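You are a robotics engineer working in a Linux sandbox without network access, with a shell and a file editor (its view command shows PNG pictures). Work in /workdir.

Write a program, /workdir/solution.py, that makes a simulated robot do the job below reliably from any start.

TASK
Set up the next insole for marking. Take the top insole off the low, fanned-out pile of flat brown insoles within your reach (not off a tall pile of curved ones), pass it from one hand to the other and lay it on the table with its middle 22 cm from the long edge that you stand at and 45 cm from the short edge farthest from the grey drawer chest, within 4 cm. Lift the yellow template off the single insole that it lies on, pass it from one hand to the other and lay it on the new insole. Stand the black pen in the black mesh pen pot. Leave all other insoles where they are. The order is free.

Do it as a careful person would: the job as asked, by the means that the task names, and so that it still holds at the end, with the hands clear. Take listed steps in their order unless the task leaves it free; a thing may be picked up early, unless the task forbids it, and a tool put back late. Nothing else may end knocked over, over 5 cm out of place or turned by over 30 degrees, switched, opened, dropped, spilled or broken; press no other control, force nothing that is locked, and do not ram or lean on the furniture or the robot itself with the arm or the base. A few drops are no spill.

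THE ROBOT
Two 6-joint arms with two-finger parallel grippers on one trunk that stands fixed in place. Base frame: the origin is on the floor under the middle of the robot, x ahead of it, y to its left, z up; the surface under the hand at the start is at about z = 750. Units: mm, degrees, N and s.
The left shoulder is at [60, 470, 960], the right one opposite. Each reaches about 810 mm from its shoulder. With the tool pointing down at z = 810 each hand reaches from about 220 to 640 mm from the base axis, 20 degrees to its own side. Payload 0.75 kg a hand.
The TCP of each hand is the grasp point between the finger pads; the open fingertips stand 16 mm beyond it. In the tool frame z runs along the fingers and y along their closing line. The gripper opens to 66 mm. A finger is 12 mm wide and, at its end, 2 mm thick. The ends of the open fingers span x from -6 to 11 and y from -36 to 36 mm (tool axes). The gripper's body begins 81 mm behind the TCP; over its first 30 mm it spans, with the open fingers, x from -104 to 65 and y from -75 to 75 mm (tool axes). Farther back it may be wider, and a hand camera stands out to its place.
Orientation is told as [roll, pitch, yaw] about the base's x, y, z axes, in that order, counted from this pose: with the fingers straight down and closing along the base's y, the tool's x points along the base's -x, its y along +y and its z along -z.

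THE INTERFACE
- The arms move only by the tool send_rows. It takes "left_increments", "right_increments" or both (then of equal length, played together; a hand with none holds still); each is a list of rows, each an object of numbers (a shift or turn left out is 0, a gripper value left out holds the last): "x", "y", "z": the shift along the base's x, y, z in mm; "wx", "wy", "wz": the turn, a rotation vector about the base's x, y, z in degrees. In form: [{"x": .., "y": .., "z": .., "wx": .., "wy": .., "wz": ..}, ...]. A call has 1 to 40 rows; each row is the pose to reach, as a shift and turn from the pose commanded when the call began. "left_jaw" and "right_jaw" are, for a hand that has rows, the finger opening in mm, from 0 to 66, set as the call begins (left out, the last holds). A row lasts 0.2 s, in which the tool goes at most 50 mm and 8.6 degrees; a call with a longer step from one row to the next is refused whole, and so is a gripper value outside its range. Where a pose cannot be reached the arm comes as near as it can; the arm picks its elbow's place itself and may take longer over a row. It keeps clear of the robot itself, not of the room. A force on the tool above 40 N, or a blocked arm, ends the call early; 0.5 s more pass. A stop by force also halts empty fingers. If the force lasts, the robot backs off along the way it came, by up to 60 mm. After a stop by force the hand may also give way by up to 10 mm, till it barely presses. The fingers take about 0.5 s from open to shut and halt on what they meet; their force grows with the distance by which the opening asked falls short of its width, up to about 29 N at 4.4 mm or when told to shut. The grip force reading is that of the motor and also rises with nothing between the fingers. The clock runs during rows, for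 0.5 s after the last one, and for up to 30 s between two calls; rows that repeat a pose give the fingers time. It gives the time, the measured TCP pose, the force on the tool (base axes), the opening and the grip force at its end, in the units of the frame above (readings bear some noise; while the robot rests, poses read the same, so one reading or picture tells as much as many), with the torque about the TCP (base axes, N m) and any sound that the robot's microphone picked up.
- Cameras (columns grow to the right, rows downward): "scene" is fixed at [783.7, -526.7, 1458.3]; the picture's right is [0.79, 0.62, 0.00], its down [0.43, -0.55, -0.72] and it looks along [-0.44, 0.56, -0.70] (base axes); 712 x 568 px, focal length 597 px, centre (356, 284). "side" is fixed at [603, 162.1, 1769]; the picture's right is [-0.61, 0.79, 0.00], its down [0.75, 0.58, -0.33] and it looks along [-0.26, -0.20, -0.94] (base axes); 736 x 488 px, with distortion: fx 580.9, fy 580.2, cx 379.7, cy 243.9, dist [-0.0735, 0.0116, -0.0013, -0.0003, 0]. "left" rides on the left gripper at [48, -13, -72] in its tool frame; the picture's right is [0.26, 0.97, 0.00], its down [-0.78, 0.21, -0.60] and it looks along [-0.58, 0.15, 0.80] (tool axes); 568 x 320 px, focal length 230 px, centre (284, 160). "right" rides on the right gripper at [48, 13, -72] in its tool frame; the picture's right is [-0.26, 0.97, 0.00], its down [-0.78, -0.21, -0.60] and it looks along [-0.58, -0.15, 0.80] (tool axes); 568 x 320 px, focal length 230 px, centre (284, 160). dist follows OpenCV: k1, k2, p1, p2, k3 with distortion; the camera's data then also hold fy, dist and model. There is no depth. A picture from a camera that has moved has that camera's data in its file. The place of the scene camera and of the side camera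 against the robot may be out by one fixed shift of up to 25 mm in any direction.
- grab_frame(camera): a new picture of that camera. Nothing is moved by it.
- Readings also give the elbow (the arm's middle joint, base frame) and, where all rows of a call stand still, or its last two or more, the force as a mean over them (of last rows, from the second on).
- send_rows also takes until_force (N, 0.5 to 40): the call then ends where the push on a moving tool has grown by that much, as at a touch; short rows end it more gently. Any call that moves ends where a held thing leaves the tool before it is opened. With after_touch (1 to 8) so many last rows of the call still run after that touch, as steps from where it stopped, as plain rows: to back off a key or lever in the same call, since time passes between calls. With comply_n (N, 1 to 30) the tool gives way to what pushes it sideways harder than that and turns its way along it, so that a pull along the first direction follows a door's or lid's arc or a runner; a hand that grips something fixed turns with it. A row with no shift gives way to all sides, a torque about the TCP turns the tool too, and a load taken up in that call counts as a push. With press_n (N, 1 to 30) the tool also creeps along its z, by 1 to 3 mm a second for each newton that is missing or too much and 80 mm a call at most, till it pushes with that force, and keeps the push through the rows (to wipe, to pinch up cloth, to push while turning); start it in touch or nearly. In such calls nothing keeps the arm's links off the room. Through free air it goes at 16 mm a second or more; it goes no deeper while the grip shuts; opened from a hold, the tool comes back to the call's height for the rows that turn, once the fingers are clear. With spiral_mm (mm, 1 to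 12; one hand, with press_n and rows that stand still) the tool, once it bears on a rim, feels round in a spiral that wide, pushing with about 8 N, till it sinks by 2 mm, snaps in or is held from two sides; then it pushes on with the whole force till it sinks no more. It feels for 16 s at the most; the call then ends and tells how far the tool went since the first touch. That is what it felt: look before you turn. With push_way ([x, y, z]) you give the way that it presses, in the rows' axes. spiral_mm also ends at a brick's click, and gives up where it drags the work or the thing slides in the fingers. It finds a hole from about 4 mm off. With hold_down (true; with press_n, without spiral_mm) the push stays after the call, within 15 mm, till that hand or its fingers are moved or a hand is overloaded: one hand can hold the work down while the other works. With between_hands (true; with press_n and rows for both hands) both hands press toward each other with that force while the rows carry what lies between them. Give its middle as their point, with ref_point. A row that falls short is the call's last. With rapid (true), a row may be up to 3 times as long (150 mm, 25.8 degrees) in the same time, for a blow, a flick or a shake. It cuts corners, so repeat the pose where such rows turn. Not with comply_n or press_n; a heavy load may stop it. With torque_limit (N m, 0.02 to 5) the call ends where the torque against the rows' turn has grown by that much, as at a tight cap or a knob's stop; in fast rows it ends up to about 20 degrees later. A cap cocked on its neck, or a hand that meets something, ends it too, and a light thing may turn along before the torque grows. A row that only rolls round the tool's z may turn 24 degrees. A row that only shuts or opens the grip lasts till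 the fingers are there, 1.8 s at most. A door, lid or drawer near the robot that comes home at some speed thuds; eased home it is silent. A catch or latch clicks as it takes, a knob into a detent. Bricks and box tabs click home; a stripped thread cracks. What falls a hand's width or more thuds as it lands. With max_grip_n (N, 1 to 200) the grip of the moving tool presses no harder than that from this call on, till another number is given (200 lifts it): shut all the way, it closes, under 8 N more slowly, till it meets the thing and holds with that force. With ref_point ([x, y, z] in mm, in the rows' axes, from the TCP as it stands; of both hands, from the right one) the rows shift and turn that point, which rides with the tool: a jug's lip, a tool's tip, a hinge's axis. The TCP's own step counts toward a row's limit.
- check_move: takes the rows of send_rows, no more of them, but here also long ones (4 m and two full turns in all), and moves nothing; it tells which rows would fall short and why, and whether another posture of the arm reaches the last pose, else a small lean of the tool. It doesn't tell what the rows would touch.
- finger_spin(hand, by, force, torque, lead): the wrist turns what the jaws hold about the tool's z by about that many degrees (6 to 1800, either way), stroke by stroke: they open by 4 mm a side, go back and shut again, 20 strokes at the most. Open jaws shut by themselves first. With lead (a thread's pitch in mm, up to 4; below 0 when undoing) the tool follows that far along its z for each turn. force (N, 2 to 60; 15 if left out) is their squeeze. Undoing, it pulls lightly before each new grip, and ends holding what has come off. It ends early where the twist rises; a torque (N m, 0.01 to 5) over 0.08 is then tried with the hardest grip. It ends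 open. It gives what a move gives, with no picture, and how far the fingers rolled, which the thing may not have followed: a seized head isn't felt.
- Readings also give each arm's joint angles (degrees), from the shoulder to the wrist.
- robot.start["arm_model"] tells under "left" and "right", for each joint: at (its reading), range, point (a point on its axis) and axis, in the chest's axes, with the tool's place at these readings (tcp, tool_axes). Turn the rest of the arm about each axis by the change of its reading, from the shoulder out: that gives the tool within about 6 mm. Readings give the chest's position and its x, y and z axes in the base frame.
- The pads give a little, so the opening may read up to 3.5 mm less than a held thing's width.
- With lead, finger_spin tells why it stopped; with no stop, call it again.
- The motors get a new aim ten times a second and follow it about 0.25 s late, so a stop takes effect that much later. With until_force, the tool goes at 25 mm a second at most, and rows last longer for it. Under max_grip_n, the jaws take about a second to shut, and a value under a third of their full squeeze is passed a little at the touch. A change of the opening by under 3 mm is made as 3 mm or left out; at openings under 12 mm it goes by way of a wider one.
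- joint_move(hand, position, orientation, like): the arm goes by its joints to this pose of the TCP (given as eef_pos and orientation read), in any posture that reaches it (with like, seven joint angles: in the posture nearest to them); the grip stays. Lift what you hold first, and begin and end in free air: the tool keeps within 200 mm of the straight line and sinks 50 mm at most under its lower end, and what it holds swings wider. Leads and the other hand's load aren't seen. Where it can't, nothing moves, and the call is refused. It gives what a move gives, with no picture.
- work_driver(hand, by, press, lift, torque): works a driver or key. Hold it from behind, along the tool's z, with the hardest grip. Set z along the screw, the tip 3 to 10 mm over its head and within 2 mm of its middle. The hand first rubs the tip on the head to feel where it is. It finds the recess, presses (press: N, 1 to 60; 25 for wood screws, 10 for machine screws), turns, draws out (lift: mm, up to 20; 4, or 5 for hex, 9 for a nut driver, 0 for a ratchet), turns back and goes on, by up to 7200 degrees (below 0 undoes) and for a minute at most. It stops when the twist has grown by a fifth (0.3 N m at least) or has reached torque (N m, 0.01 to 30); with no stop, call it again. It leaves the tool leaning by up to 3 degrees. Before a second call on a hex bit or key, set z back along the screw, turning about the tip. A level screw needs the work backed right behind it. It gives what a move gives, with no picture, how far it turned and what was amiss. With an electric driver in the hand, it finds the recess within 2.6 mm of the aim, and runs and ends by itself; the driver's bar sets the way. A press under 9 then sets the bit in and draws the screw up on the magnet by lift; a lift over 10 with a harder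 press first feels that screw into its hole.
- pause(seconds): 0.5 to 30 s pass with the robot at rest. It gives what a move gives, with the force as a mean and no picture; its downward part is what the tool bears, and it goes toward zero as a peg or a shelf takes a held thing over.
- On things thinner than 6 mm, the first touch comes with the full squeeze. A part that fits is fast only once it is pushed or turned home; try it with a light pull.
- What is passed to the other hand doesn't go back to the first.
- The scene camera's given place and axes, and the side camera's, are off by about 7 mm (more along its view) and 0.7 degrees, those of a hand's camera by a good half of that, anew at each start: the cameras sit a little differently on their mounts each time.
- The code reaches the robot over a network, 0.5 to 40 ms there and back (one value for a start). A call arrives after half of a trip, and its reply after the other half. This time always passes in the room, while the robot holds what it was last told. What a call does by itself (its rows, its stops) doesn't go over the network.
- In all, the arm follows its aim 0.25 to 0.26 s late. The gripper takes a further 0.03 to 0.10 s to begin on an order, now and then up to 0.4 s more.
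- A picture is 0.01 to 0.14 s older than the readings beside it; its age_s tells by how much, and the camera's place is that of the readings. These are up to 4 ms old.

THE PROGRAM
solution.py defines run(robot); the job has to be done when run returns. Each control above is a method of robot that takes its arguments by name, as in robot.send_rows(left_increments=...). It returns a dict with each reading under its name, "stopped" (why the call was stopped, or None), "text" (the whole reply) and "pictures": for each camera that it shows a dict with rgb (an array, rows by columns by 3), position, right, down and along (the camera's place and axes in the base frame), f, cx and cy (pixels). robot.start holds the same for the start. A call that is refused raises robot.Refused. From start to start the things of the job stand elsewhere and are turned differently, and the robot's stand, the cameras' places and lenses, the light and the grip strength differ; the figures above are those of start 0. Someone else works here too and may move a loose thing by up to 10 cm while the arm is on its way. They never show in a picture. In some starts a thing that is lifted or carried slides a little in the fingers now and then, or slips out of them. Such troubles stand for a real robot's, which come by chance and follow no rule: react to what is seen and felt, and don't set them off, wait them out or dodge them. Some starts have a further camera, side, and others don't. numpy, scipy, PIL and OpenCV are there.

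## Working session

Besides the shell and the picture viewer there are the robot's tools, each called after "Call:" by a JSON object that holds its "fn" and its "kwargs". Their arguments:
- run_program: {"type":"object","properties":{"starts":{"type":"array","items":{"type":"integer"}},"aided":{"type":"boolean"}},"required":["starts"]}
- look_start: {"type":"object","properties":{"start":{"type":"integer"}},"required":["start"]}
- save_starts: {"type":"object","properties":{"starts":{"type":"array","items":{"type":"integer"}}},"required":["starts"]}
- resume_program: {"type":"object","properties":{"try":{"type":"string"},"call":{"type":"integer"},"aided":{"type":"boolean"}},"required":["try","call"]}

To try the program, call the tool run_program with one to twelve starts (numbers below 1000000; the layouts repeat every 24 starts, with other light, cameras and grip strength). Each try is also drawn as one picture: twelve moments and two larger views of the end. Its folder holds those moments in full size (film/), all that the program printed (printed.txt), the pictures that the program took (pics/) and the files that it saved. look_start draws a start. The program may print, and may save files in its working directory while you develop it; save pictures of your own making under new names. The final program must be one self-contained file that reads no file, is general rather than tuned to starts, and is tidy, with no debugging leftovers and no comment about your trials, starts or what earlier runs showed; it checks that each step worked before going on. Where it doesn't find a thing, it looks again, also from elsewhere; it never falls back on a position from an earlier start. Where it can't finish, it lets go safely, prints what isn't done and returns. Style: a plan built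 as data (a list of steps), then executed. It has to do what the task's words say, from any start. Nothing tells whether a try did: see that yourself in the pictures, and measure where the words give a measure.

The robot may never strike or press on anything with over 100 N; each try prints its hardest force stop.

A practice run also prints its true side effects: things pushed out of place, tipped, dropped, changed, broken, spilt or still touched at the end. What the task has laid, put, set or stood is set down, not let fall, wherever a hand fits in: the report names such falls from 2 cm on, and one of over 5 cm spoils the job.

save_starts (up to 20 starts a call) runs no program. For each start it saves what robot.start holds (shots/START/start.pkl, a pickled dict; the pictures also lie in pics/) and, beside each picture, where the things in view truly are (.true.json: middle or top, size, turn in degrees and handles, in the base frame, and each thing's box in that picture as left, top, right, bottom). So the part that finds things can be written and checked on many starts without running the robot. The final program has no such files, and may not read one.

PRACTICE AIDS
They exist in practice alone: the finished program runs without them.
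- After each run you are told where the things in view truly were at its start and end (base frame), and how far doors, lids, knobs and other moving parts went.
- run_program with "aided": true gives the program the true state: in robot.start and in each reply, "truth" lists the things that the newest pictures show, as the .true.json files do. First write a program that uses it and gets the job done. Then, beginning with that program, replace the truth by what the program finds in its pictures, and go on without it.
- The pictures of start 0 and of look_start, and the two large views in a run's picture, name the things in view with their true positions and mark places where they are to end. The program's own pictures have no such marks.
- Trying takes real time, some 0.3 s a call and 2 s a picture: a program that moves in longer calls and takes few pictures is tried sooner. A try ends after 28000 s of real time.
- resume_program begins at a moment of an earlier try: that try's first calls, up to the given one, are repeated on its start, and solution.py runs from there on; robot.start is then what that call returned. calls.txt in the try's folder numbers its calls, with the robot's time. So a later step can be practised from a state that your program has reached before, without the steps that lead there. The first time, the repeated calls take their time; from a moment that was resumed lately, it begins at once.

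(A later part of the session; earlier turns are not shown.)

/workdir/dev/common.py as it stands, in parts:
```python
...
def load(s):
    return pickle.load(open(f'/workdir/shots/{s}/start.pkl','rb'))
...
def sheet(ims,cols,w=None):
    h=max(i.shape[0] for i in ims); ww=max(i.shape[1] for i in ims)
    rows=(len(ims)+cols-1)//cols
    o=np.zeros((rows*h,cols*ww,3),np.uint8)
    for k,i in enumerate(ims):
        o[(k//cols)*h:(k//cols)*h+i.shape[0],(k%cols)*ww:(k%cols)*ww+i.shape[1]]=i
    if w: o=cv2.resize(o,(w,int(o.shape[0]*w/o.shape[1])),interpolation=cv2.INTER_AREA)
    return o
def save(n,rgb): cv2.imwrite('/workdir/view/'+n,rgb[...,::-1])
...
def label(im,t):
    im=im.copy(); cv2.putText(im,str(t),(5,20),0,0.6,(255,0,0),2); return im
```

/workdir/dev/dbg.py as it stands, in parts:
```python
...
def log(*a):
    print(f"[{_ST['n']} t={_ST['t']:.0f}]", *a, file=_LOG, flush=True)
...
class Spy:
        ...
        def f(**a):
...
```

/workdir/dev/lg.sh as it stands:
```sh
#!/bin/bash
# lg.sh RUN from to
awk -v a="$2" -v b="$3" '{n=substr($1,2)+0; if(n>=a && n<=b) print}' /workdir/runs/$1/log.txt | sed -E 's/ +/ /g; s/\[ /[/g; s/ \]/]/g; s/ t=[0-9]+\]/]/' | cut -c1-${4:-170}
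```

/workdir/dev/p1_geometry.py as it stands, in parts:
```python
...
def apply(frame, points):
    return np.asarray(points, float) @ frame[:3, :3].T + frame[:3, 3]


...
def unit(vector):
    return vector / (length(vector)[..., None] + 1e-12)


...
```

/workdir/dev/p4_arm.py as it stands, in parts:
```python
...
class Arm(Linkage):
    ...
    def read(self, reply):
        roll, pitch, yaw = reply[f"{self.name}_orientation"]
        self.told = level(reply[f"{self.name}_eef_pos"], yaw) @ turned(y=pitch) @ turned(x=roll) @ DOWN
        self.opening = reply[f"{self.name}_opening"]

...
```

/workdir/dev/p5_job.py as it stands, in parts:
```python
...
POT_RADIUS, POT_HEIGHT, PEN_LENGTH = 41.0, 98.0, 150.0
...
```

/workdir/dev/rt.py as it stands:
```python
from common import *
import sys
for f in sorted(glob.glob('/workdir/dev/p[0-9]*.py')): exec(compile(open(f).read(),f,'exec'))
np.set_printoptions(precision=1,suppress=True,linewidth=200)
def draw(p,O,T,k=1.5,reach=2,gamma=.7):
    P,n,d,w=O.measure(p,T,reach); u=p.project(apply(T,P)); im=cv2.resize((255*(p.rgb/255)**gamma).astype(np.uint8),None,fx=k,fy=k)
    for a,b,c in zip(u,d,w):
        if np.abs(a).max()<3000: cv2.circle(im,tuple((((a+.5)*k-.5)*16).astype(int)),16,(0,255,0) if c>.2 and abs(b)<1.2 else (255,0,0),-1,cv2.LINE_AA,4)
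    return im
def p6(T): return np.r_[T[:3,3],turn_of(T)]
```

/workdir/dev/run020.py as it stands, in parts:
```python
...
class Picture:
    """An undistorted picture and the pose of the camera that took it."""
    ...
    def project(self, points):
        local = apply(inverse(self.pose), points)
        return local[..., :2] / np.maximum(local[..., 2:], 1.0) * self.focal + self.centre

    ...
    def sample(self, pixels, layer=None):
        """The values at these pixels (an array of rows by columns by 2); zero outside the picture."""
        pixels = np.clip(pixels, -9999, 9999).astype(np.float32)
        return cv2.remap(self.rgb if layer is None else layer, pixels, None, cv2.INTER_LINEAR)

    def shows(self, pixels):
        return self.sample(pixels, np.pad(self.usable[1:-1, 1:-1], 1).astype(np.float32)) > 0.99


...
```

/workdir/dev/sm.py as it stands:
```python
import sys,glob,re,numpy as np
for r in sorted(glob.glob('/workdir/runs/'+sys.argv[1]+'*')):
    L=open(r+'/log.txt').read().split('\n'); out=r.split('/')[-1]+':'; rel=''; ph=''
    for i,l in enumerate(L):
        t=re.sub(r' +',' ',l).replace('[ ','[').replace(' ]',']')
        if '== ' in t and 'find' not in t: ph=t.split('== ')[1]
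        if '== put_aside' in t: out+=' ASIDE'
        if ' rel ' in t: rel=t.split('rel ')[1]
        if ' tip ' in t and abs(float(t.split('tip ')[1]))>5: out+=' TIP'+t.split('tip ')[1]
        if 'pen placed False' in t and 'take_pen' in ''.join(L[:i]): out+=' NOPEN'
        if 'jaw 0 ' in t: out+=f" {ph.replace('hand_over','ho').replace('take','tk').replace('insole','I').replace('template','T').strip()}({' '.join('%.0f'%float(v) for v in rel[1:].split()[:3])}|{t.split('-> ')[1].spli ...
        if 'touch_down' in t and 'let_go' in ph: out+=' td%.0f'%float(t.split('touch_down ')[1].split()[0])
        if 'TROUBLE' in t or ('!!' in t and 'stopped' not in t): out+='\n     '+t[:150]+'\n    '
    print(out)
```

Call:
{"fn": "run_program", "kwargs": {"starts": [12,17,18,20,26,28]}}

```text
start 12: the program ran to its end; ended at 252 s after 167 calls; force stops 0; side effects: none; picture: runs/023_start12/film.png
truly, at the start (base frame, mm): right insole middle [510.0, 211.0, 796.0], turned 0.0 degrees; table marking spot top [600.0, -70.0, 750.0], turned -90.0 degrees; left marking template middle [415.0, 75.0, 759.0], turned -5.0 degrees; pen middle [424.0, -142.0, 755.0], turned -63.0 degrees; pen pot middle [680.0, -278.0, 799.0], turned 41.0 degrees
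truly, at the end (base frame, mm): right insole middle [566.0, -110.0, 756.0], turned 11.0 degrees; table marking spot top [600.0, -70.0, 750.0], turned -90.0 degrees; left marking template middle [573.0, -108.0, 761.0], turned 10.0 degrees; pen middle [687.0, -282.0, 815.0], turned -18.0 degrees; pen pot middle [680.0, -278.0, 799.0], turned 41.0 degrees; left insole middle [451.0, 91.0, 755.0], turned -1.0 degrees; wedge insole middle [776.0, -32.0, 790.0], turned -100.0 degrees; wedge insole middle [787.0, -38.0, 812.0], turned -102.0 degrees; wedge insole middle [783.0, -31.0, 797.0], turned -101.0 degrees; paper slip middle [775.0, -160.0, 751.0], its own corners [[738.0, -135.0, 750.0], [738.0, -185.0, 750.0], [812.0, -185.0, 750.0], [812.0, -135.0, 750.0]], 100% lying open; wedge insole middle [794.0, -36.0, 820.0], turned -101.0 degrees; wedge insole middle [800.0, -41.0, 835.0], turned -103.0 degrees; wedge insole middle [772.0, -21.0, 774.0], turned -98.0 degrees; wedge insole middle [790.0, -34.0, 805.0], turned -98.0 degrees; wedge insole middle [780.0, -29.0, 782.0], turned -96.0 degrees; wedge insole middle [802.0, -44.0, 828.0], turned -100.0 degrees
All done.
calls 167 pics 55 t 251.1

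start 17: the program ran to its end; ended at 238 s after 159 calls; force stops 0; side effects: none; picture: runs/023_start17/film.png
truly, at the start (base frame, mm): right insole middle [510.0, 311.0, 796.0], turned 0.0 degrees; table marking spot top [600.0, 30.0, 750.0], turned -90.0 degrees; left marking template middle [415.0, 175.0, 759.0], turned -5.0 degrees; pen middle [424.0, -42.0, 755.0], turned -63.0 degrees; pen pot middle [604.0, -214.0, 799.0], turned 108.0 degrees; left insole middle [451.0, 197.0, 755.0], turned -3.0 degrees; left insole middle [510.0, 314.0, 790.0], turned 0.0 degrees; left insole middle [510.0, 319.0, 784.0], turned 0.0 degrees; left insole middle [510.0, 326.0, 778.0], turned 0.0 degrees; left insole middle [510.0, 333.0, 773.0], turned 0.0 degrees; left insole middle [510.0, 340.0, 767.0], turned 0.0 degrees; left insole middle [510.0, 347.0, 761.0], turned 0.0 degrees; left insole middle [510.0, 354.0, 756.0], turned 0.0 degrees
truly, at the end (base frame, mm): right insole middle [567.0, 2.0, 756.0], turned 12.0 degrees; table marking spot top [600.0, 30.0, 750.0], turned -90.0 degrees; left marking template middle [572.0, 6.0, 760.0], turned 12.0 degrees; pen middle [610.0, -219.0, 816.0], turned -14.0 degrees; pen pot middle [604.0, -214.0, 799.0], turned 108.0 degrees; left insole middle [451.0, 191.0, 755.0], turned -2.0 degrees; left insole middle [510.0, 316.0, 790.0], turned -1.0 degrees; left insole middle [510.0, 319.0, 784.0], turned 0.0 degrees; left insole middle [510.0, 326.0, 779.0], turned 0.0 degrees; left insole middle [510.0, 333.0, 773.0], turned 0.0 degrees; left insole middle [510.0, 340.0, 767.0], turned 0.0 degrees; left insole middle [510.0, 347.0, 761.0], turned 0.0 degrees; left insole middle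 [510.0, 354.0, 756.0], turned 0.0 degrees; wedge insole middle [776.0, 68.0, 790.0], turned -100.0 degrees; paper slip middle [775.0, -60.0, 751.0], its own corners [[738.0, -35.0, 750.0], [738.0, -85.0, 750.0], [812.0, -85.0, 750.0], [812.0, -35.0, 750.0]], 100% lying open; wedge insole middle [787.0, 62.0, 812.0], turned -102.0 degrees
All done.
calls 159 pics 53 t 237.1

start 18: the program ran to its end; ended at 249 s after 165 calls; force stops 0; side effects: none; picture: runs/023_start18/film.png
truly, at the start (base frame, mm): right insole middle [560.0, 261.0, 796.0], turned 0.0 degrees; table marking spot top [650.0, -20.0, 750.0], turned -90.0 degrees; left marking template middle [465.0, 125.0, 759.0], turned -5.0 degrees; pen middle [474.0, -92.0, 755.0], turned -63.0 degrees; pen pot middle [752.0, -224.0, 799.0], turned 128.0 degrees
truly, at the end (base frame, mm): right insole middle [620.0, -49.0, 756.0], turned 10.0 degrees; table marking spot top [650.0, -20.0, 750.0], turned -90.0 degrees; left marking template middle [625.0, -46.0, 761.0], turned 9.0 degrees; pen middle [758.0, -230.0, 816.0], turned -18.0 degrees; pen pot middle [752.0, -224.0, 799.0], turned 128.0 degrees; paper slip middle [825.0, -110.0, 751.0], its own corners [[788.0, -85.0, 750.0], [788.0, -135.0, 750.0], [862.0, -135.0, 750.0], [862.0, -85.0, 750.0]], 100% lying open; left insole middle [560.0, 268.0, 790.0], turned -1.0 degrees; wedge insole middle [859.0, 3.0, 842.0], turned -103.0 degrees; wedge insole middle [850.0, 9.0, 835.0], turned -103.0 degrees; left insole middle [561.0, 270.0, 784.0], turned 0.0 degrees; wedge insole middle [852.0, 6.0, 828.0], turned -100.0 degrees; wedge insole middle [837.0, 12.0, 812.0], turned -102.0 degrees; left insole middle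 [560.0, 277.0, 779.0], turned 0.0 degrees; left insole middle [560.0, 284.0, 773.0], turned 0.0 degrees; wedge insole middle [874.0, 0.0, 849.0], turned -105.0 degrees; wedge insole middle [844.0, 14.0, 820.0], turned -101.0 degrees
All done.
calls 165 pics 56 t 248.4

start 20: the program ran to its end; ended at 233 s after 160 calls; force stops 0; side effects: none; picture: runs/023_start20/film.png
truly, at the start (base frame, mm): right insole middle [410.0, 211.0, 796.0], turned 0.0 degrees; table marking spot top [500.0, -70.0, 750.0], turned -90.0 degrees; left marking template middle [315.0, 75.0, 759.0], turned -5.0 degrees; pen middle [324.0, -142.0, 755.0], turned -63.0 degrees; pen pot middle [445.0, -288.0, 799.0], turned -123.0 degrees; left insole middle [351.0, 97.0, 755.0], turned -3.0 degrees; left insole middle [410.0, 214.0, 790.0], turned 0.0 degrees; left insole middle [410.0, 219.0, 784.0], turned 0.0 degrees; left insole middle [410.0, 226.0, 778.0], turned 0.0 degrees; left insole middle [410.0, 233.0, 773.0], turned 0.0 degrees; left insole middle [410.0, 240.0, 767.0], turned 0.0 degrees; left insole middle [410.0, 247.0, 761.0], turned 0.0 degrees; left insole middle [410.0, 254.0, 756.0], turned 0.0 degrees; wedge insole middle [687.0, -38.0, 812.0], turned -102.0 degrees; wedge insole middle [700.0, -41.0, 835.0], turned -103.0 degrees; wedge insole middle [694.0, -36.0, 820.0], turned -101.0 degrees
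truly, at the end (base frame, mm): right insole middle [463.0, -95.0, 756.0], turned 10.0 degrees; table marking spot top [500.0, -70.0, 750.0], turned -90.0 degrees; left marking template middle [467.0, -90.0, 760.0], turned 9.0 degrees; pen middle [453.0, -288.0, 815.0], turned -4.0 degrees; pen pot middle [445.0, -288.0, 799.0], turned -123.0 degrees; left insole middle [351.0, 91.0, 755.0], turned -1.0 degrees; left insole middle [410.0, 217.0, 790.0], turned -1.0 degrees; left insole middle [410.0, 220.0, 784.0], turned 0.0 degrees; left insole middle [410.0, 226.0, 779.0], turned 0.0 degrees; left insole middle [410.0, 233.0, 773.0], turned 0.0 degrees; left insole middle [410.0, 240.0, 767.0], turned 0.0 degrees; left insole middle [410.0, 247.0, 761.0], turned 0.0 degrees; left insole middle [410.0, 254.0, 756.0], turned 0.0 degrees; wedge insole middle [676.0, -32.0, 790.0], turned -100.0 degrees; wedge insole middle [687.0, -38.0, 812.0], turned -102.0 degrees; wedge insole middle [683.0, -31.0, 797.0], turned -101.0 degrees
All done.
calls 160 pics 53 t 231.9

start 26: the program ran to its end; ended at 247 s after 168 calls; force stops 0; side effects: none; picture: runs/023_start26/film.png
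truly, at the start (base frame, mm): right insole middle [410.0, 261.0, 796.0], turned 0.0 degrees; table marking spot top [500.0, -20.0, 750.0], turned -90.0 degrees; left marking template middle [315.0, 125.0, 759.0], turned -5.0 degrees; pen middle [324.0, -92.0, 755.0], turned -63.0 degrees; pen pot middle [554.0, -214.0, 799.0], turned -69.0 degrees; left insole middle [351.0, 147.0, 755.0], turned -3.0 degrees; left insole middle [410.0, 264.0, 790.0], turned 0.0 degrees; left insole middle [410.0, 269.0, 784.0], turned 0.0 degrees; left insole middle [410.0, 276.0, 778.0], turned 0.0 degrees; left insole middle [410.0, 283.0, 773.0], turned 0.0 degrees; left insole middle [410.0, 290.0, 767.0], turned 0.0 degrees; left insole middle [410.0, 297.0, 761.0], turned 0.0 degrees; left insole middle [410.0, 304.0, 756.0], turned 0.0 degrees; wedge insole middle [700.0, 9.0, 835.0], turned -103.0 degrees; wedge insole middle [687.0, 12.0, 812.0], turned -102.0 degrees; wedge insole middle [694.0, 14.0, 820.0], turned -101.0 degrees
truly, at the end (base frame, mm): right insole middle [463.0, -57.0, 756.0], turned 10.0 degrees; table marking spot top [500.0, -20.0, 750.0], turned -90.0 degrees; left marking template middle [474.0, -53.0, 761.0], turned 9.0 degrees; pen middle [577.0, -218.0, 824.0], turned -2.0 degrees; pen pot middle [554.0, -214.0, 799.0], turned -69.0 degrees; left insole middle [351.0, 140.0, 755.0], turned 0.0 degrees; left insole middle [410.0, 270.0, 784.0], turned 0.0 degrees; left insole middle [410.0, 277.0, 779.0], turned 0.0 degrees; left insole middle [410.0, 284.0, 773.0], turned 0.0 degrees; left insole middle [414.0, 254.0, 790.0], turned -12.0 degrees; left insole middle [410.0, 290.0, 767.0], turned 0.0 degrees; left insole middle [410.0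, 297.0, 761.0], turned 0.0 degrees; left insole middle [410.0, 304.0, 756.0], turned 0.0 degrees; wedge insole middle [676.0, 18.0, 790.0], turned -100.0 degrees; wedge insole middle [687.0, 12.0, 812.0], turned -102.0 degrees; wedge insole middle [683.0, 19.0, 797.0], turned -101.0 degrees
All done.
calls 168 pics 55 t 246.3

start 28: the program ran to its end; ended at 239 s after 159 calls; force stops 0; side effects: none; picture: runs/023_start28/film.png
truly, at the start (base frame, mm): right insole middle [510.0, 311.0, 796.0], turned 0.0 degrees; table marking spot top [600.0, 30.0, 750.0], turned -90.0 degrees; left marking template middle [415.0, 175.0, 759.0], turned -5.0 degrees; pen middle [424.0, -42.0, 755.0], turned -63.0 degrees; pen pot middle [622.0, -220.0, 799.0], turned 66.0 degrees; left insole middle [451.0, 197.0, 755.0], turned -3.0 degrees; left insole middle [510.0, 314.0, 790.0], turned 0.0 degrees; left insole middle [510.0, 319.0, 784.0], turned 0.0 degrees; left insole middle [510.0, 326.0, 778.0], turned 0.0 degrees; left insole middle [510.0, 333.0, 773.0], turned 0.0 degrees; left insole middle [510.0, 340.0, 767.0], turned 0.0 degrees; left insole middle [510.0, 347.0, 761.0], turned 0.0 degrees; left insole middle [510.0, 354.0, 756.0], turned 0.0 degrees
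truly, at the end (base frame, mm): right insole middle [572.0, -3.0, 756.0], turned 11.0 degrees; table marking spot top [600.0, 30.0, 750.0], turned -90.0 degrees; left marking template middle [581.0, 3.0, 761.0], turned 11.0 degrees; pen middle [644.0, -218.0, 824.0], turned 3.0 degrees; pen pot middle [622.0, -220.0, 799.0], turned 66.0 degrees; left insole middle [451.0, 192.0, 755.0], turned -1.0 degrees; left insole middle [510.0, 318.0, 790.0], turned -1.0 degrees; left insole middle [510.0, 320.0, 784.0], turned 0.0 degrees; left insole middle [510.0, 327.0, 779.0], turned 0.0 degrees; left insole middle [510.0, 334.0, 773.0], turned 0.0 degrees; left insole middle [510.0, 341.0, 767.0], turned 0.0 degrees; left insole middle [510.0, 347.0, 761.0], turned 0.0 degrees; left insole middle [510.0, 354.0, 756.0], turned 0.0 degrees; paper slip middle [775.0, -60.0, 751.0], its own corners [[738.0, -35.0, 750.0], [738.0, -85.0, 750.0], [812.0, -85.0, 750.0], [812.0, -35.0, 750.0]], 100% lying open; wedge insole middle [776.0, 68.0, 790.0], turned -100.0 degrees; wedge insole middle [787.0, 62.0, 812.0], turned -102.0 degrees
All done.
calls 159 pics 52 t 237.7
```

```bash
cd /workdir/dev; python3 sm.py 023; ./lg.sh 023_start26 66 84 170 | grep -v "fit"; cat /workdir/runs/023_start26/printed.txt | head
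```

```text
023_start12: tk_pen(-52 1 14|8.4) td11 tk I(-50 -2 -1|43.5) ho I(-98 -1 -3|37.5) td5 tk T(-20 2 7|34.8) ho T(-90 1 1|39.2) td6
023_start17: tk_pen(-53 2 14|7.9) td9 tk I(-48 -2 -1|40.0) ho I(-100 -0 -7|34.9) td0 tk T(-20 2 7|34.6) ho T(-88 1 0|38.9) td6
023_start18: tk_pen(-53 2 13|8.0) td1 tk I(-48 -2 -0|39.4) ho I(-98 -2 -3|35.2) td4 tk T(-22 2 7|34.2) ho T(-90 1 1|38.8) td8 NOPEN
023_start20: tk_pen(-52 1 14|8.1) td13 tk I(-47 -1 -0|41.0) ho I(-99 -1 -3|35.8) td4 tk T(-19 2 6|34.8) ho T(-90 -0 -0|38.7) td7
023_start26: tk_pen(-54 -0 14|8.4) td11 tk I(-50 -2 -1|43.5) TIP7.2 ho I(-98 -1 -3|36.9) td4 tk T(-20 2 7|35.1) ho T(-90 2 1|39.0) td7
023_start28: tk_pen(-53 4 11|8.2) td11 tk I(-49 -3 -1|39.3) ho I(-99 0 -3|35.1) td6 tk T(-22 2 7|34.2) ho T(-87 1 -0|39.0) td6
[66] rel [-50.7 -2.3 9.9 7.7 5.8 0.2]
[67] l move 3 -> [362.3 261. 815.7 7. 6.5 0.3] err [0.4 -0.3 1.2 -0.1 -0.1 -0.1] F [0.5, 0.0, 5.8] op 66.0
[72] touch_down 11.3 False [362.8 261.5 807.5 6.7 6.4 0.3]
[73] rel [-50.3 -1.9 -0.7 7.3 5.7 0.2]
[74] l jaw 0 -> 43.5 18.2 moved [1.1 0.1 1.7 -0.1 -0.2 0.]
[75] l move 25 -> [363.9 261.7 833.9 6.6 6.2 0.3] err [0.6 -2. 2.2 -0.4 -0.4 -0.2] F [4.1, -2.8, -6.8] op 42.3
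[75] == hand_over insole
[76] l move 0 -> [364.5 259.8 836.1 6.2 5.8 0.1] err [-0.2 0.1 0.6 0.2 -0. 0.1] F [-3.3, 2.2, -8.0] op 40.8
[77] l move 203 -> [378.2 57.7 840.8 6.7 6.1 10.2] err [0.1 4.8 -9.6 0.9 0.2 -0.2] F [-15.9, 20.0, -0.3] op 40.8
[78] l move 5 -> [378.2 57.7 832.8 6.7 6.1 10.2] err [0.8 -1.6 -0.3 0. -0. -0.2] F [-15.0, 19.2, 0.6] op 40.8
[79] tip 7.2
[80] l move 45 -> [381.6 58.5 787.6 10.2 11.9 9.7] err [-1.4 0. -0.4 0. 0.1 0.5] F [-20.0, 22.1, 2.7] op 40.8
[81] l move 47 -> [379. 58. 833.7 10.8 4.5 10.5] err [2.2 -1.7 -0.3 -0.3 -0.1 -0.6] F [17.4, -22.4, -5.2] op 40.8
[82] tip -1.4
[83] r move 389 -> [234.5 -30.6 927.5 1.6 -46.7 10.6] err [-0.6 -2.2 -12.3 -1.5 0.3 0.2] F [0.4, -15.1, 1.1] op 66.0
[84] r move 82 -> [261.7 40.3 890.6 1.6 -46.7 10.6] err [-0.4 -2.2 -5.5 -0.8 -0.1 -0.2] F [-2.1, -20.7, 1.6] op 66.0
All done.
calls 168 pics 55 t 246.3
```

```bash
cd /workdir/dev; ./lg.sh 023_start18 152 170 150 | grep -v "^\S* fit tpl\|fit ins"; python3 - <<'E'
from rt import *
import re
ims=[]
for run in ('023_start18','023_start12','023_start26'):
    F,M,PICS=pickle.load(open(f'/workdir/runs/{run}/fits.pkl','rb')); L=open(f'/workdir/runs/{run}/log.txt').read()
    for n,v in re.findall(r'\[(\d+) t=\d+\]   pen placed (\w+)',L)[1:]:
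        n=int(n); f=max([f for f in F if f[1]==n-1],key=lambda f:f[7]); p=Picture(f[2]); p.pose=f[3]
        c=p.project(apply(f[6],(0,0,50))).astype(int); im=np.pad(PICS[n]['rgb'],((90,90),(90,90),(0,0)))[c[1]:c[1]+180,c[0]:c[0]+180]
        ims.append(label(np.ascontiguousarray(cv2.resize(im[::-1,::-1],None,fx=2,fy=2)),f'{run[-2:]}:{n} {v}'))
save('z.png',sheet(ims,4))
E
```

```text
[153] touch_down 8.1 True [530.8 -52.2 776.7 3.3 -46.9 5.7]
[154] r jaw 66 -> 66.0 0.1 moved [-0.5 1.1 1.1 -0. -0.2 0.3]
[155] r move 50 -> [493.9 -55.8 811.7 3.4 -47.1 6.] err [2.1 1.3 -0.6 -0. 0.2 0.1] F [13.0, 15.0, -9.9] op 66.0
[156] r move 64 -> [496. -54.5 875. 3.4 -46.9 6.1] err [-0.4 0.7 -2.3 -0.2 0.2 0.] F [0.3, -2.1, -9.3] op 66.0
[156] == check_pot
[156] == find right pen pot
[157] r move 257 -> [622.4 -267. 941.9 8.4 -28.8 6.] err [0.1 1.5 2.3 0.9 0.5 -1.1] F [-21.9, -6.5, -3.5] op 66.0
[158] fit pot pic 158 [757.9 -225.2 751.1 -0.3 -1.8 -0.2] d [6.4 1.3 3.6 -0.9 -2. -0.] q=0.62
[158] fit pot pic 158 [758.5 -225. 750.2 -0.3 -1.6 -0.] d [-6.1 -1.6 0.2 -0.3 -1.6 -0.] q=0.63
[158] trim [0. 0. 0. 0.3 1.6 0.] left [2.3 -0. 2. 0.3 1.2 0.3] skew [-0.7 -0.3 0.2 2.2 -0.8 3.8]
[158] found pen pot [756.1 -225. 748.2 -0.3 -1.2 -0.3] cal 0.97
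[159] pen placed False
[159] == check_template
[159] == find right template
[160] r move 221 -> [498.7 -83.5 915. 11.1 -16.6 6.5] err [0.2 -0.4 0.9 -0.5 -0.4 -0.] F [-16.9, -17.8, -3.0] op 66.0
[161] found template [625.3 -50.6 754.9 -2.8 1.6 8.3] cal 0.97
[162] == check_pot
[162] == find right pen pot
[163] r move 224 -> [626.9 -265.2 942.7 8.7 -28.7 5.1] err [0.1 -0.1 -2.6 0.6 0.7 0.2] F [-19.6, -8.1, -0.6] op 66.0
[164] fit pot pic 164 [755.9 -225. 748.3 -0.3 -1.2 -0.2] d [-0.2 0. 0.1 0. -0.1 0.] q=0.60
[164] fit pot pic 164 [756. -225. 748.2 -0.2 -1.2 0.] d [0.9 -0.9 -1.8 -0.2 -1.2 0.] q=0.60
[164] fit pot pic 164 [807.7 -224.2 748.4 1.2 2.3 0.] d [2.6 7.8 -1.6 1.2 2.3 0.] q=0.18
[164] trim [0. 0. 0. 0.3 1.2 0.] left [2.1 0.1 1.7 0.2 0.9 0.2] skew [-0.7 -0.3 0.2 2.2 -0.5 4.1]
[164] found pen pot [753.8 -225.1 746.6 -0.2 -0.9 -0.4] cal 0.97
[165] pen placed True
```

View /workdir/view/z.png

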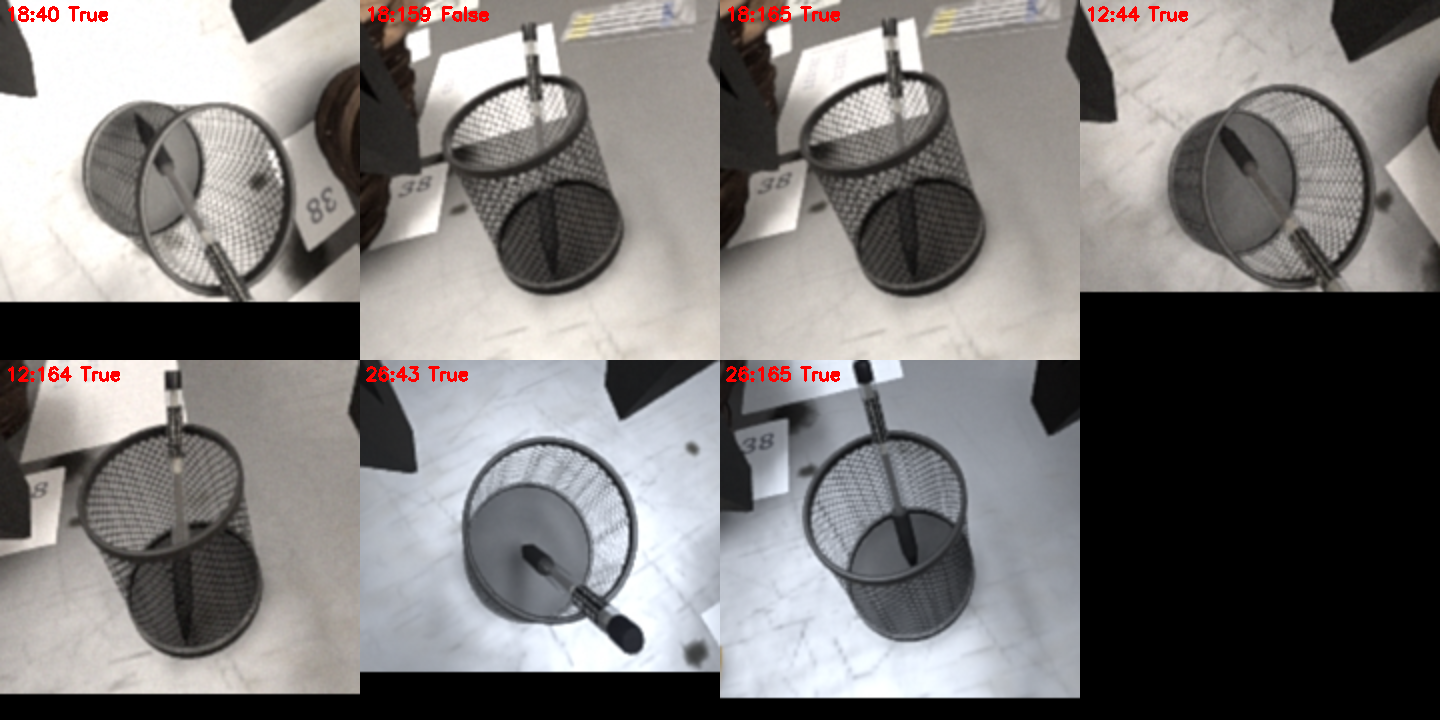

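```bash
cd /workdir/dev; cat > q1.py <<'E'
from rt import *
import re,time
def pen_shows(picture, pot):
    """How clearly both dark ends of a pen show that leans in the pot, in whichever way."""
    feet = [(x, y, 4) for x in range(-36, 37, 4) for y in range(-36, 37, 4) if np.hypot(x, y) < 37]
    rim = [(36 * np.cos(angle), 36 * np.sin(angle), POT_HEIGHT) for angle in np.radians(range(0, 360, 6))]
    foot, rest = apply(pot, list(itertools.product(feet, rim))).transpose(1, 0, 2)[:, :, None]
    axis = unit(rest - foot)
    light = np.log(cv2.GaussianBlur(picture.rgb.mean(-1), (0, 0), 1) + 12)
    def darkness(marks):
        points = foot + axis * marks[:, None]
        aside = 9 * unit(np.cross(axis, points - picture.eye))
        left, middle, right = (picture.sample(picture.project(points + k * aside), light) for k in (-1, 0, 1))
        return np.mean(np.clip(np.minimum(left, right) - middle, -0.1, 0.4) * picture.shows(picture.project(points)), 1)
    grip, label = np.arange(14, 52, 4), np.r_[105:130:4, 141:149:3]
    return max(np.minimum(darkness(grip), darkness(label)).max(), np.minimum(darkness(150 - grip), darkness(150 - label)).max())
if __name__=='__main__':
  pos=[];neg=[]
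  for r in sorted(glob.glob('/workdir/runs/01[89]_*')+glob.glob('/workdir/runs/02[013]_*')):
    F,M,PICS=pickle.load(open(r+'/fits.pkl','rb')); L=open(r+'/log.txt').read()
    st=int(re.findall(r'\[(\d+) t=\d+\] == let_go pen',L)[-1])
    for n in map(int,re.findall(r'\[(\d+) t=\d+\]   found pen pot',L)):
        f=max([f for f in F if f[1]==n],key=lambda f:f[7]); p=Picture(f[2]); p.pose=f[3]; p.usable=f[4]
        t=time.time(); v=pen_shows(p,f[6]); (pos if n>st else neg).append((round(float(v),2),r[-11:],n))
  print(time.time()-t); print(sorted(pos)[:8],len(pos)); print(sorted(neg)[-8:],len(neg))
E
python3 q1.py
```

```text
0.1895899772644043
[(0.24, '020_start18', 92), (0.29, '021_start17', 40), (0.29, '023_start18', 164), (0.3, '023_start12', 163), (0.3, '023_start18', 158), (0.3, '023_start20', 42), (0.31, '/018_start5', 44), (0.31, '023_start28', 41)] 40
[(0.24, '019_start37', 6), (0.25, '018_start10', 6), (0.25, '023_start17', 6), (0.26, '020_start17', 6), (0.26, '021_start17', 6), (0.26, '023_start12', 6), (0.3, '021_start12', 6), (0.32, '023_start28', 6)] 35
```

```bash
cd /workdir/dev; python3 - <<'E'
s=open('q1.py').read()
s=s.replace('''        aside = 9 * unit(np.cross(axis, points - picture.eye))
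        left, middle, right = (picture.sample(picture.project(points + k * aside), light) for k in (-1, 0, 1))
        return np.mean(np.clip(np.minimum(left, right) - middle, -0.1, 0.4) * picture.shows(picture.project(points)), 1)''',
'''        aside = unit(np.cross(axis, points - picture.eye))
        across = np.array([picture.sample(picture.project(points + k * aside), light) for k in (-9, -W, W, 9)])
        contrast = np.minimum(across[0], across[3]) - np.maximum(across[1], across[2])
        return np.mean(np.clip(contrast, -0.2, 0.3) * picture.shows(picture.project(points)), 1)''')
s=s.replace("def pen_shows","W=float(sys.argv[1])\ndef pen_shows")
open('q1.py','w').write(s)
E
python3 q1.py 2.0 & python3 q1.py 2.8; wait
```

```text
0.2511453628540039
[(0.1, '020_start18', 92), (0.12, '020_start12', 43), (0.12, '021_start12', 43), (0.15, '021_start17', 40), (0.15, '023_start12', 43), (0.16, '023_start17', 41), (0.17, '019_start38', 42), (0.17, '020_start20', 42)] 40
[(0.12, '018_start10', 6), (0.12, '020_start20', 6), (0.12, '021_start20', 6), (0.12, '023_start20', 6), (0.13, '019_start37', 6), (0.14, '/018_start9', 6), (0.16, '020_start25', 6), (0.17, '020_start27', 6)] 35
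0.24998092651367188
[(0.06, '020_start18', 92), (0.07, '021_start12', 43), (0.08, '020_start12', 43), (0.1, '023_start12', 163), (0.11, '019_start36', 42), (0.11, '019_start38', 42), (0.11, '021_start17', 40), (0.11, '023_start12', 43)] 40
[(0.1, '023_start20', 6), (0.11, '/018_start9', 6), (0.11, '019_start36', 6), (0.11, '019_start37', 6), (0.12, '020_start25', 6), (0.12, '023_start17', 6), (0.15, '020_start27', 6), (0.27, '023_start28', 6)] 35
```

```bash
cd /workdir/dev; cat > q2.py <<'E'
from rt import *
import re
ims=[]
for run,n in [('023_start28',6),('020_start27',6),('020_start25',6),('023_start17',6),('021_start12',6),('020_start18',92),('020_start12',43),('021_start17',40),('019_start38',42),('020_start20',42)]:
    F,M,PICS=pickle.load(open(f'/workdir/runs/{run}/fits.pkl','rb'))
    f=max([f for f in F if f[1]==n],key=lambda f:f[7]); p=Picture(f[2]); p.pose=f[3]
    c=p.project(apply(f[6],(0,0,50))).astype(int); im=np.pad(PICS[n]['rgb'],((90,90),(90,90),(0,0)))[c[1]:c[1]+180,c[0]:c[0]+180]
    ims.append(label(np.ascontiguousarray(cv2.resize(im[::-1,::-1],None,fx=1.7,fy=1.7)),f'{run[-11:]}:{n}'))
save('z.png',sheet(ims,5))
E
python3 q2.py
```

```text
(no output)
```

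View /workdir/view/z.png

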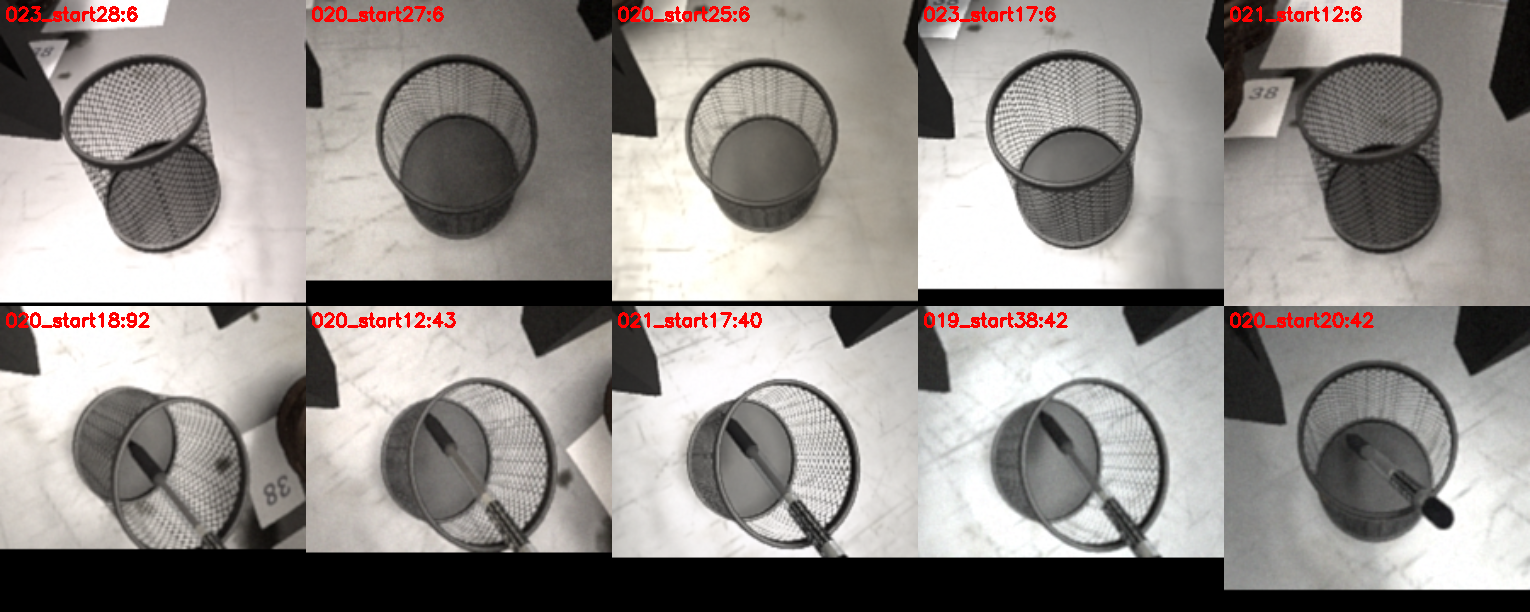

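```bash
cd /workdir/dev; python3 - <<'E'
s=open('q1.py').read()
i=s.index('def pen_shows'); j=s.index("if __name__")
s=s[:i]+'''def pen_shows(picture, pot):
    """How clearly both dark ends of a pen show that leans in the pot, whichever way it does."""
    feet = [(x, y, 4) for x in range(-36, 37, 4) for y in range(-36, 37, 4) if np.hypot(x, y) < 37]
    foot, rest = apply(pot, list(itertools.product(feet, circle(36, POT_HEIGHT, 60)))).transpose(1, 0, 2)[:, :, None]
    axis = unit(rest - foot)
    light = np.log(cv2.GaussianBlur(picture.rgb.mean(-1), (0, 0), 1) + 12)
    free = picture.usable.copy()
    rings = picture.project(apply(pot, [circle(40.5, 95), circle(40, 2)]))
    cv2.polylines(free, rings.round().astype(np.int32), True, 0, TH)

    def darkness(marks):
        points = foot + axis * marks[:, None]
        aside = unit(np.cross(axis, points - picture.eye))
        left, middle, right = (picture.sample(picture.project(points + k * aside), light) for k in (-9, 0, 9))
        counts = picture.sample(picture.project(points), free)
        return (np.clip(np.minimum(left, right) - middle, -0.2, CL) * counts).sum(1) / np.maximum(counts.sum(1), NM)

    grip, label = np.arange(14, 52, 4), np.r_[104:130:3, 141:149:3]
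    return max(np.minimum(darkness(grip), darkness(label)).max(),
               np.minimum(darkness(PEN_LENGTH - grip), darkness(PEN_LENGTH - label)).max())
def circle(radius, height, count=16):
    return [(radius * np.cos(angle), radius * np.sin(angle), height) for angle in np.linspace(0,2*np.pi,count+1)]
'''+s[j:]
s=s.replace("W=float(sys.argv[1])","TH,CL,NM=eval(sys.argv[1])")
open('q1.py','w').write(s)
E
python3 q1.py 7,0.4,6 > /tmp/a & python3 q1.py 9,0.6,6 > /tmp/b; wait; cat /tmp/a /tmp/b
```

```text
0.25789690017700195
[(0.18, '020_start27', 41), (0.2, '/018_start5', 44), (0.24, '020_start20', 42), (0.27, '019_start44', 43), (0.27, '023_start20', 42), (0.3, '/018_start9', 43), (0.3, '019_start38', 42), (0.32, '023_start18', 158)] 40
[(0.13, '019_start38', 6), (0.14, '019_start37', 6), (0.14, '020_start20', 6), (0.14, '021_start20', 6), (0.14, '023_start20', 6), (0.16, '020_start25', 6), (0.17, '018_start10', 6), (0.17, '020_start27', 6)] 35
0.24369049072265625
[(0.17, '020_start23', 43), (0.19, '018_start10', 47), (0.2, '019_start44', 43), (0.22, '/018_start5', 44), (0.26, '020_start27', 41), (0.3, '020_start20', 42), (0.3, '023_start20', 42), (0.33, '023_start18', 158)] 40
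[(0.09, '023_start18', 6), (0.1, '/018_start4', 6), (0.1, '019_start37', 6), (0.1, '023_start26', 6), (0.11, '020_start20', 6), (0.12, '019_start38', 6), (0.12, '021_start20', 6), (0.12, '023_start20', 6)] 35
```

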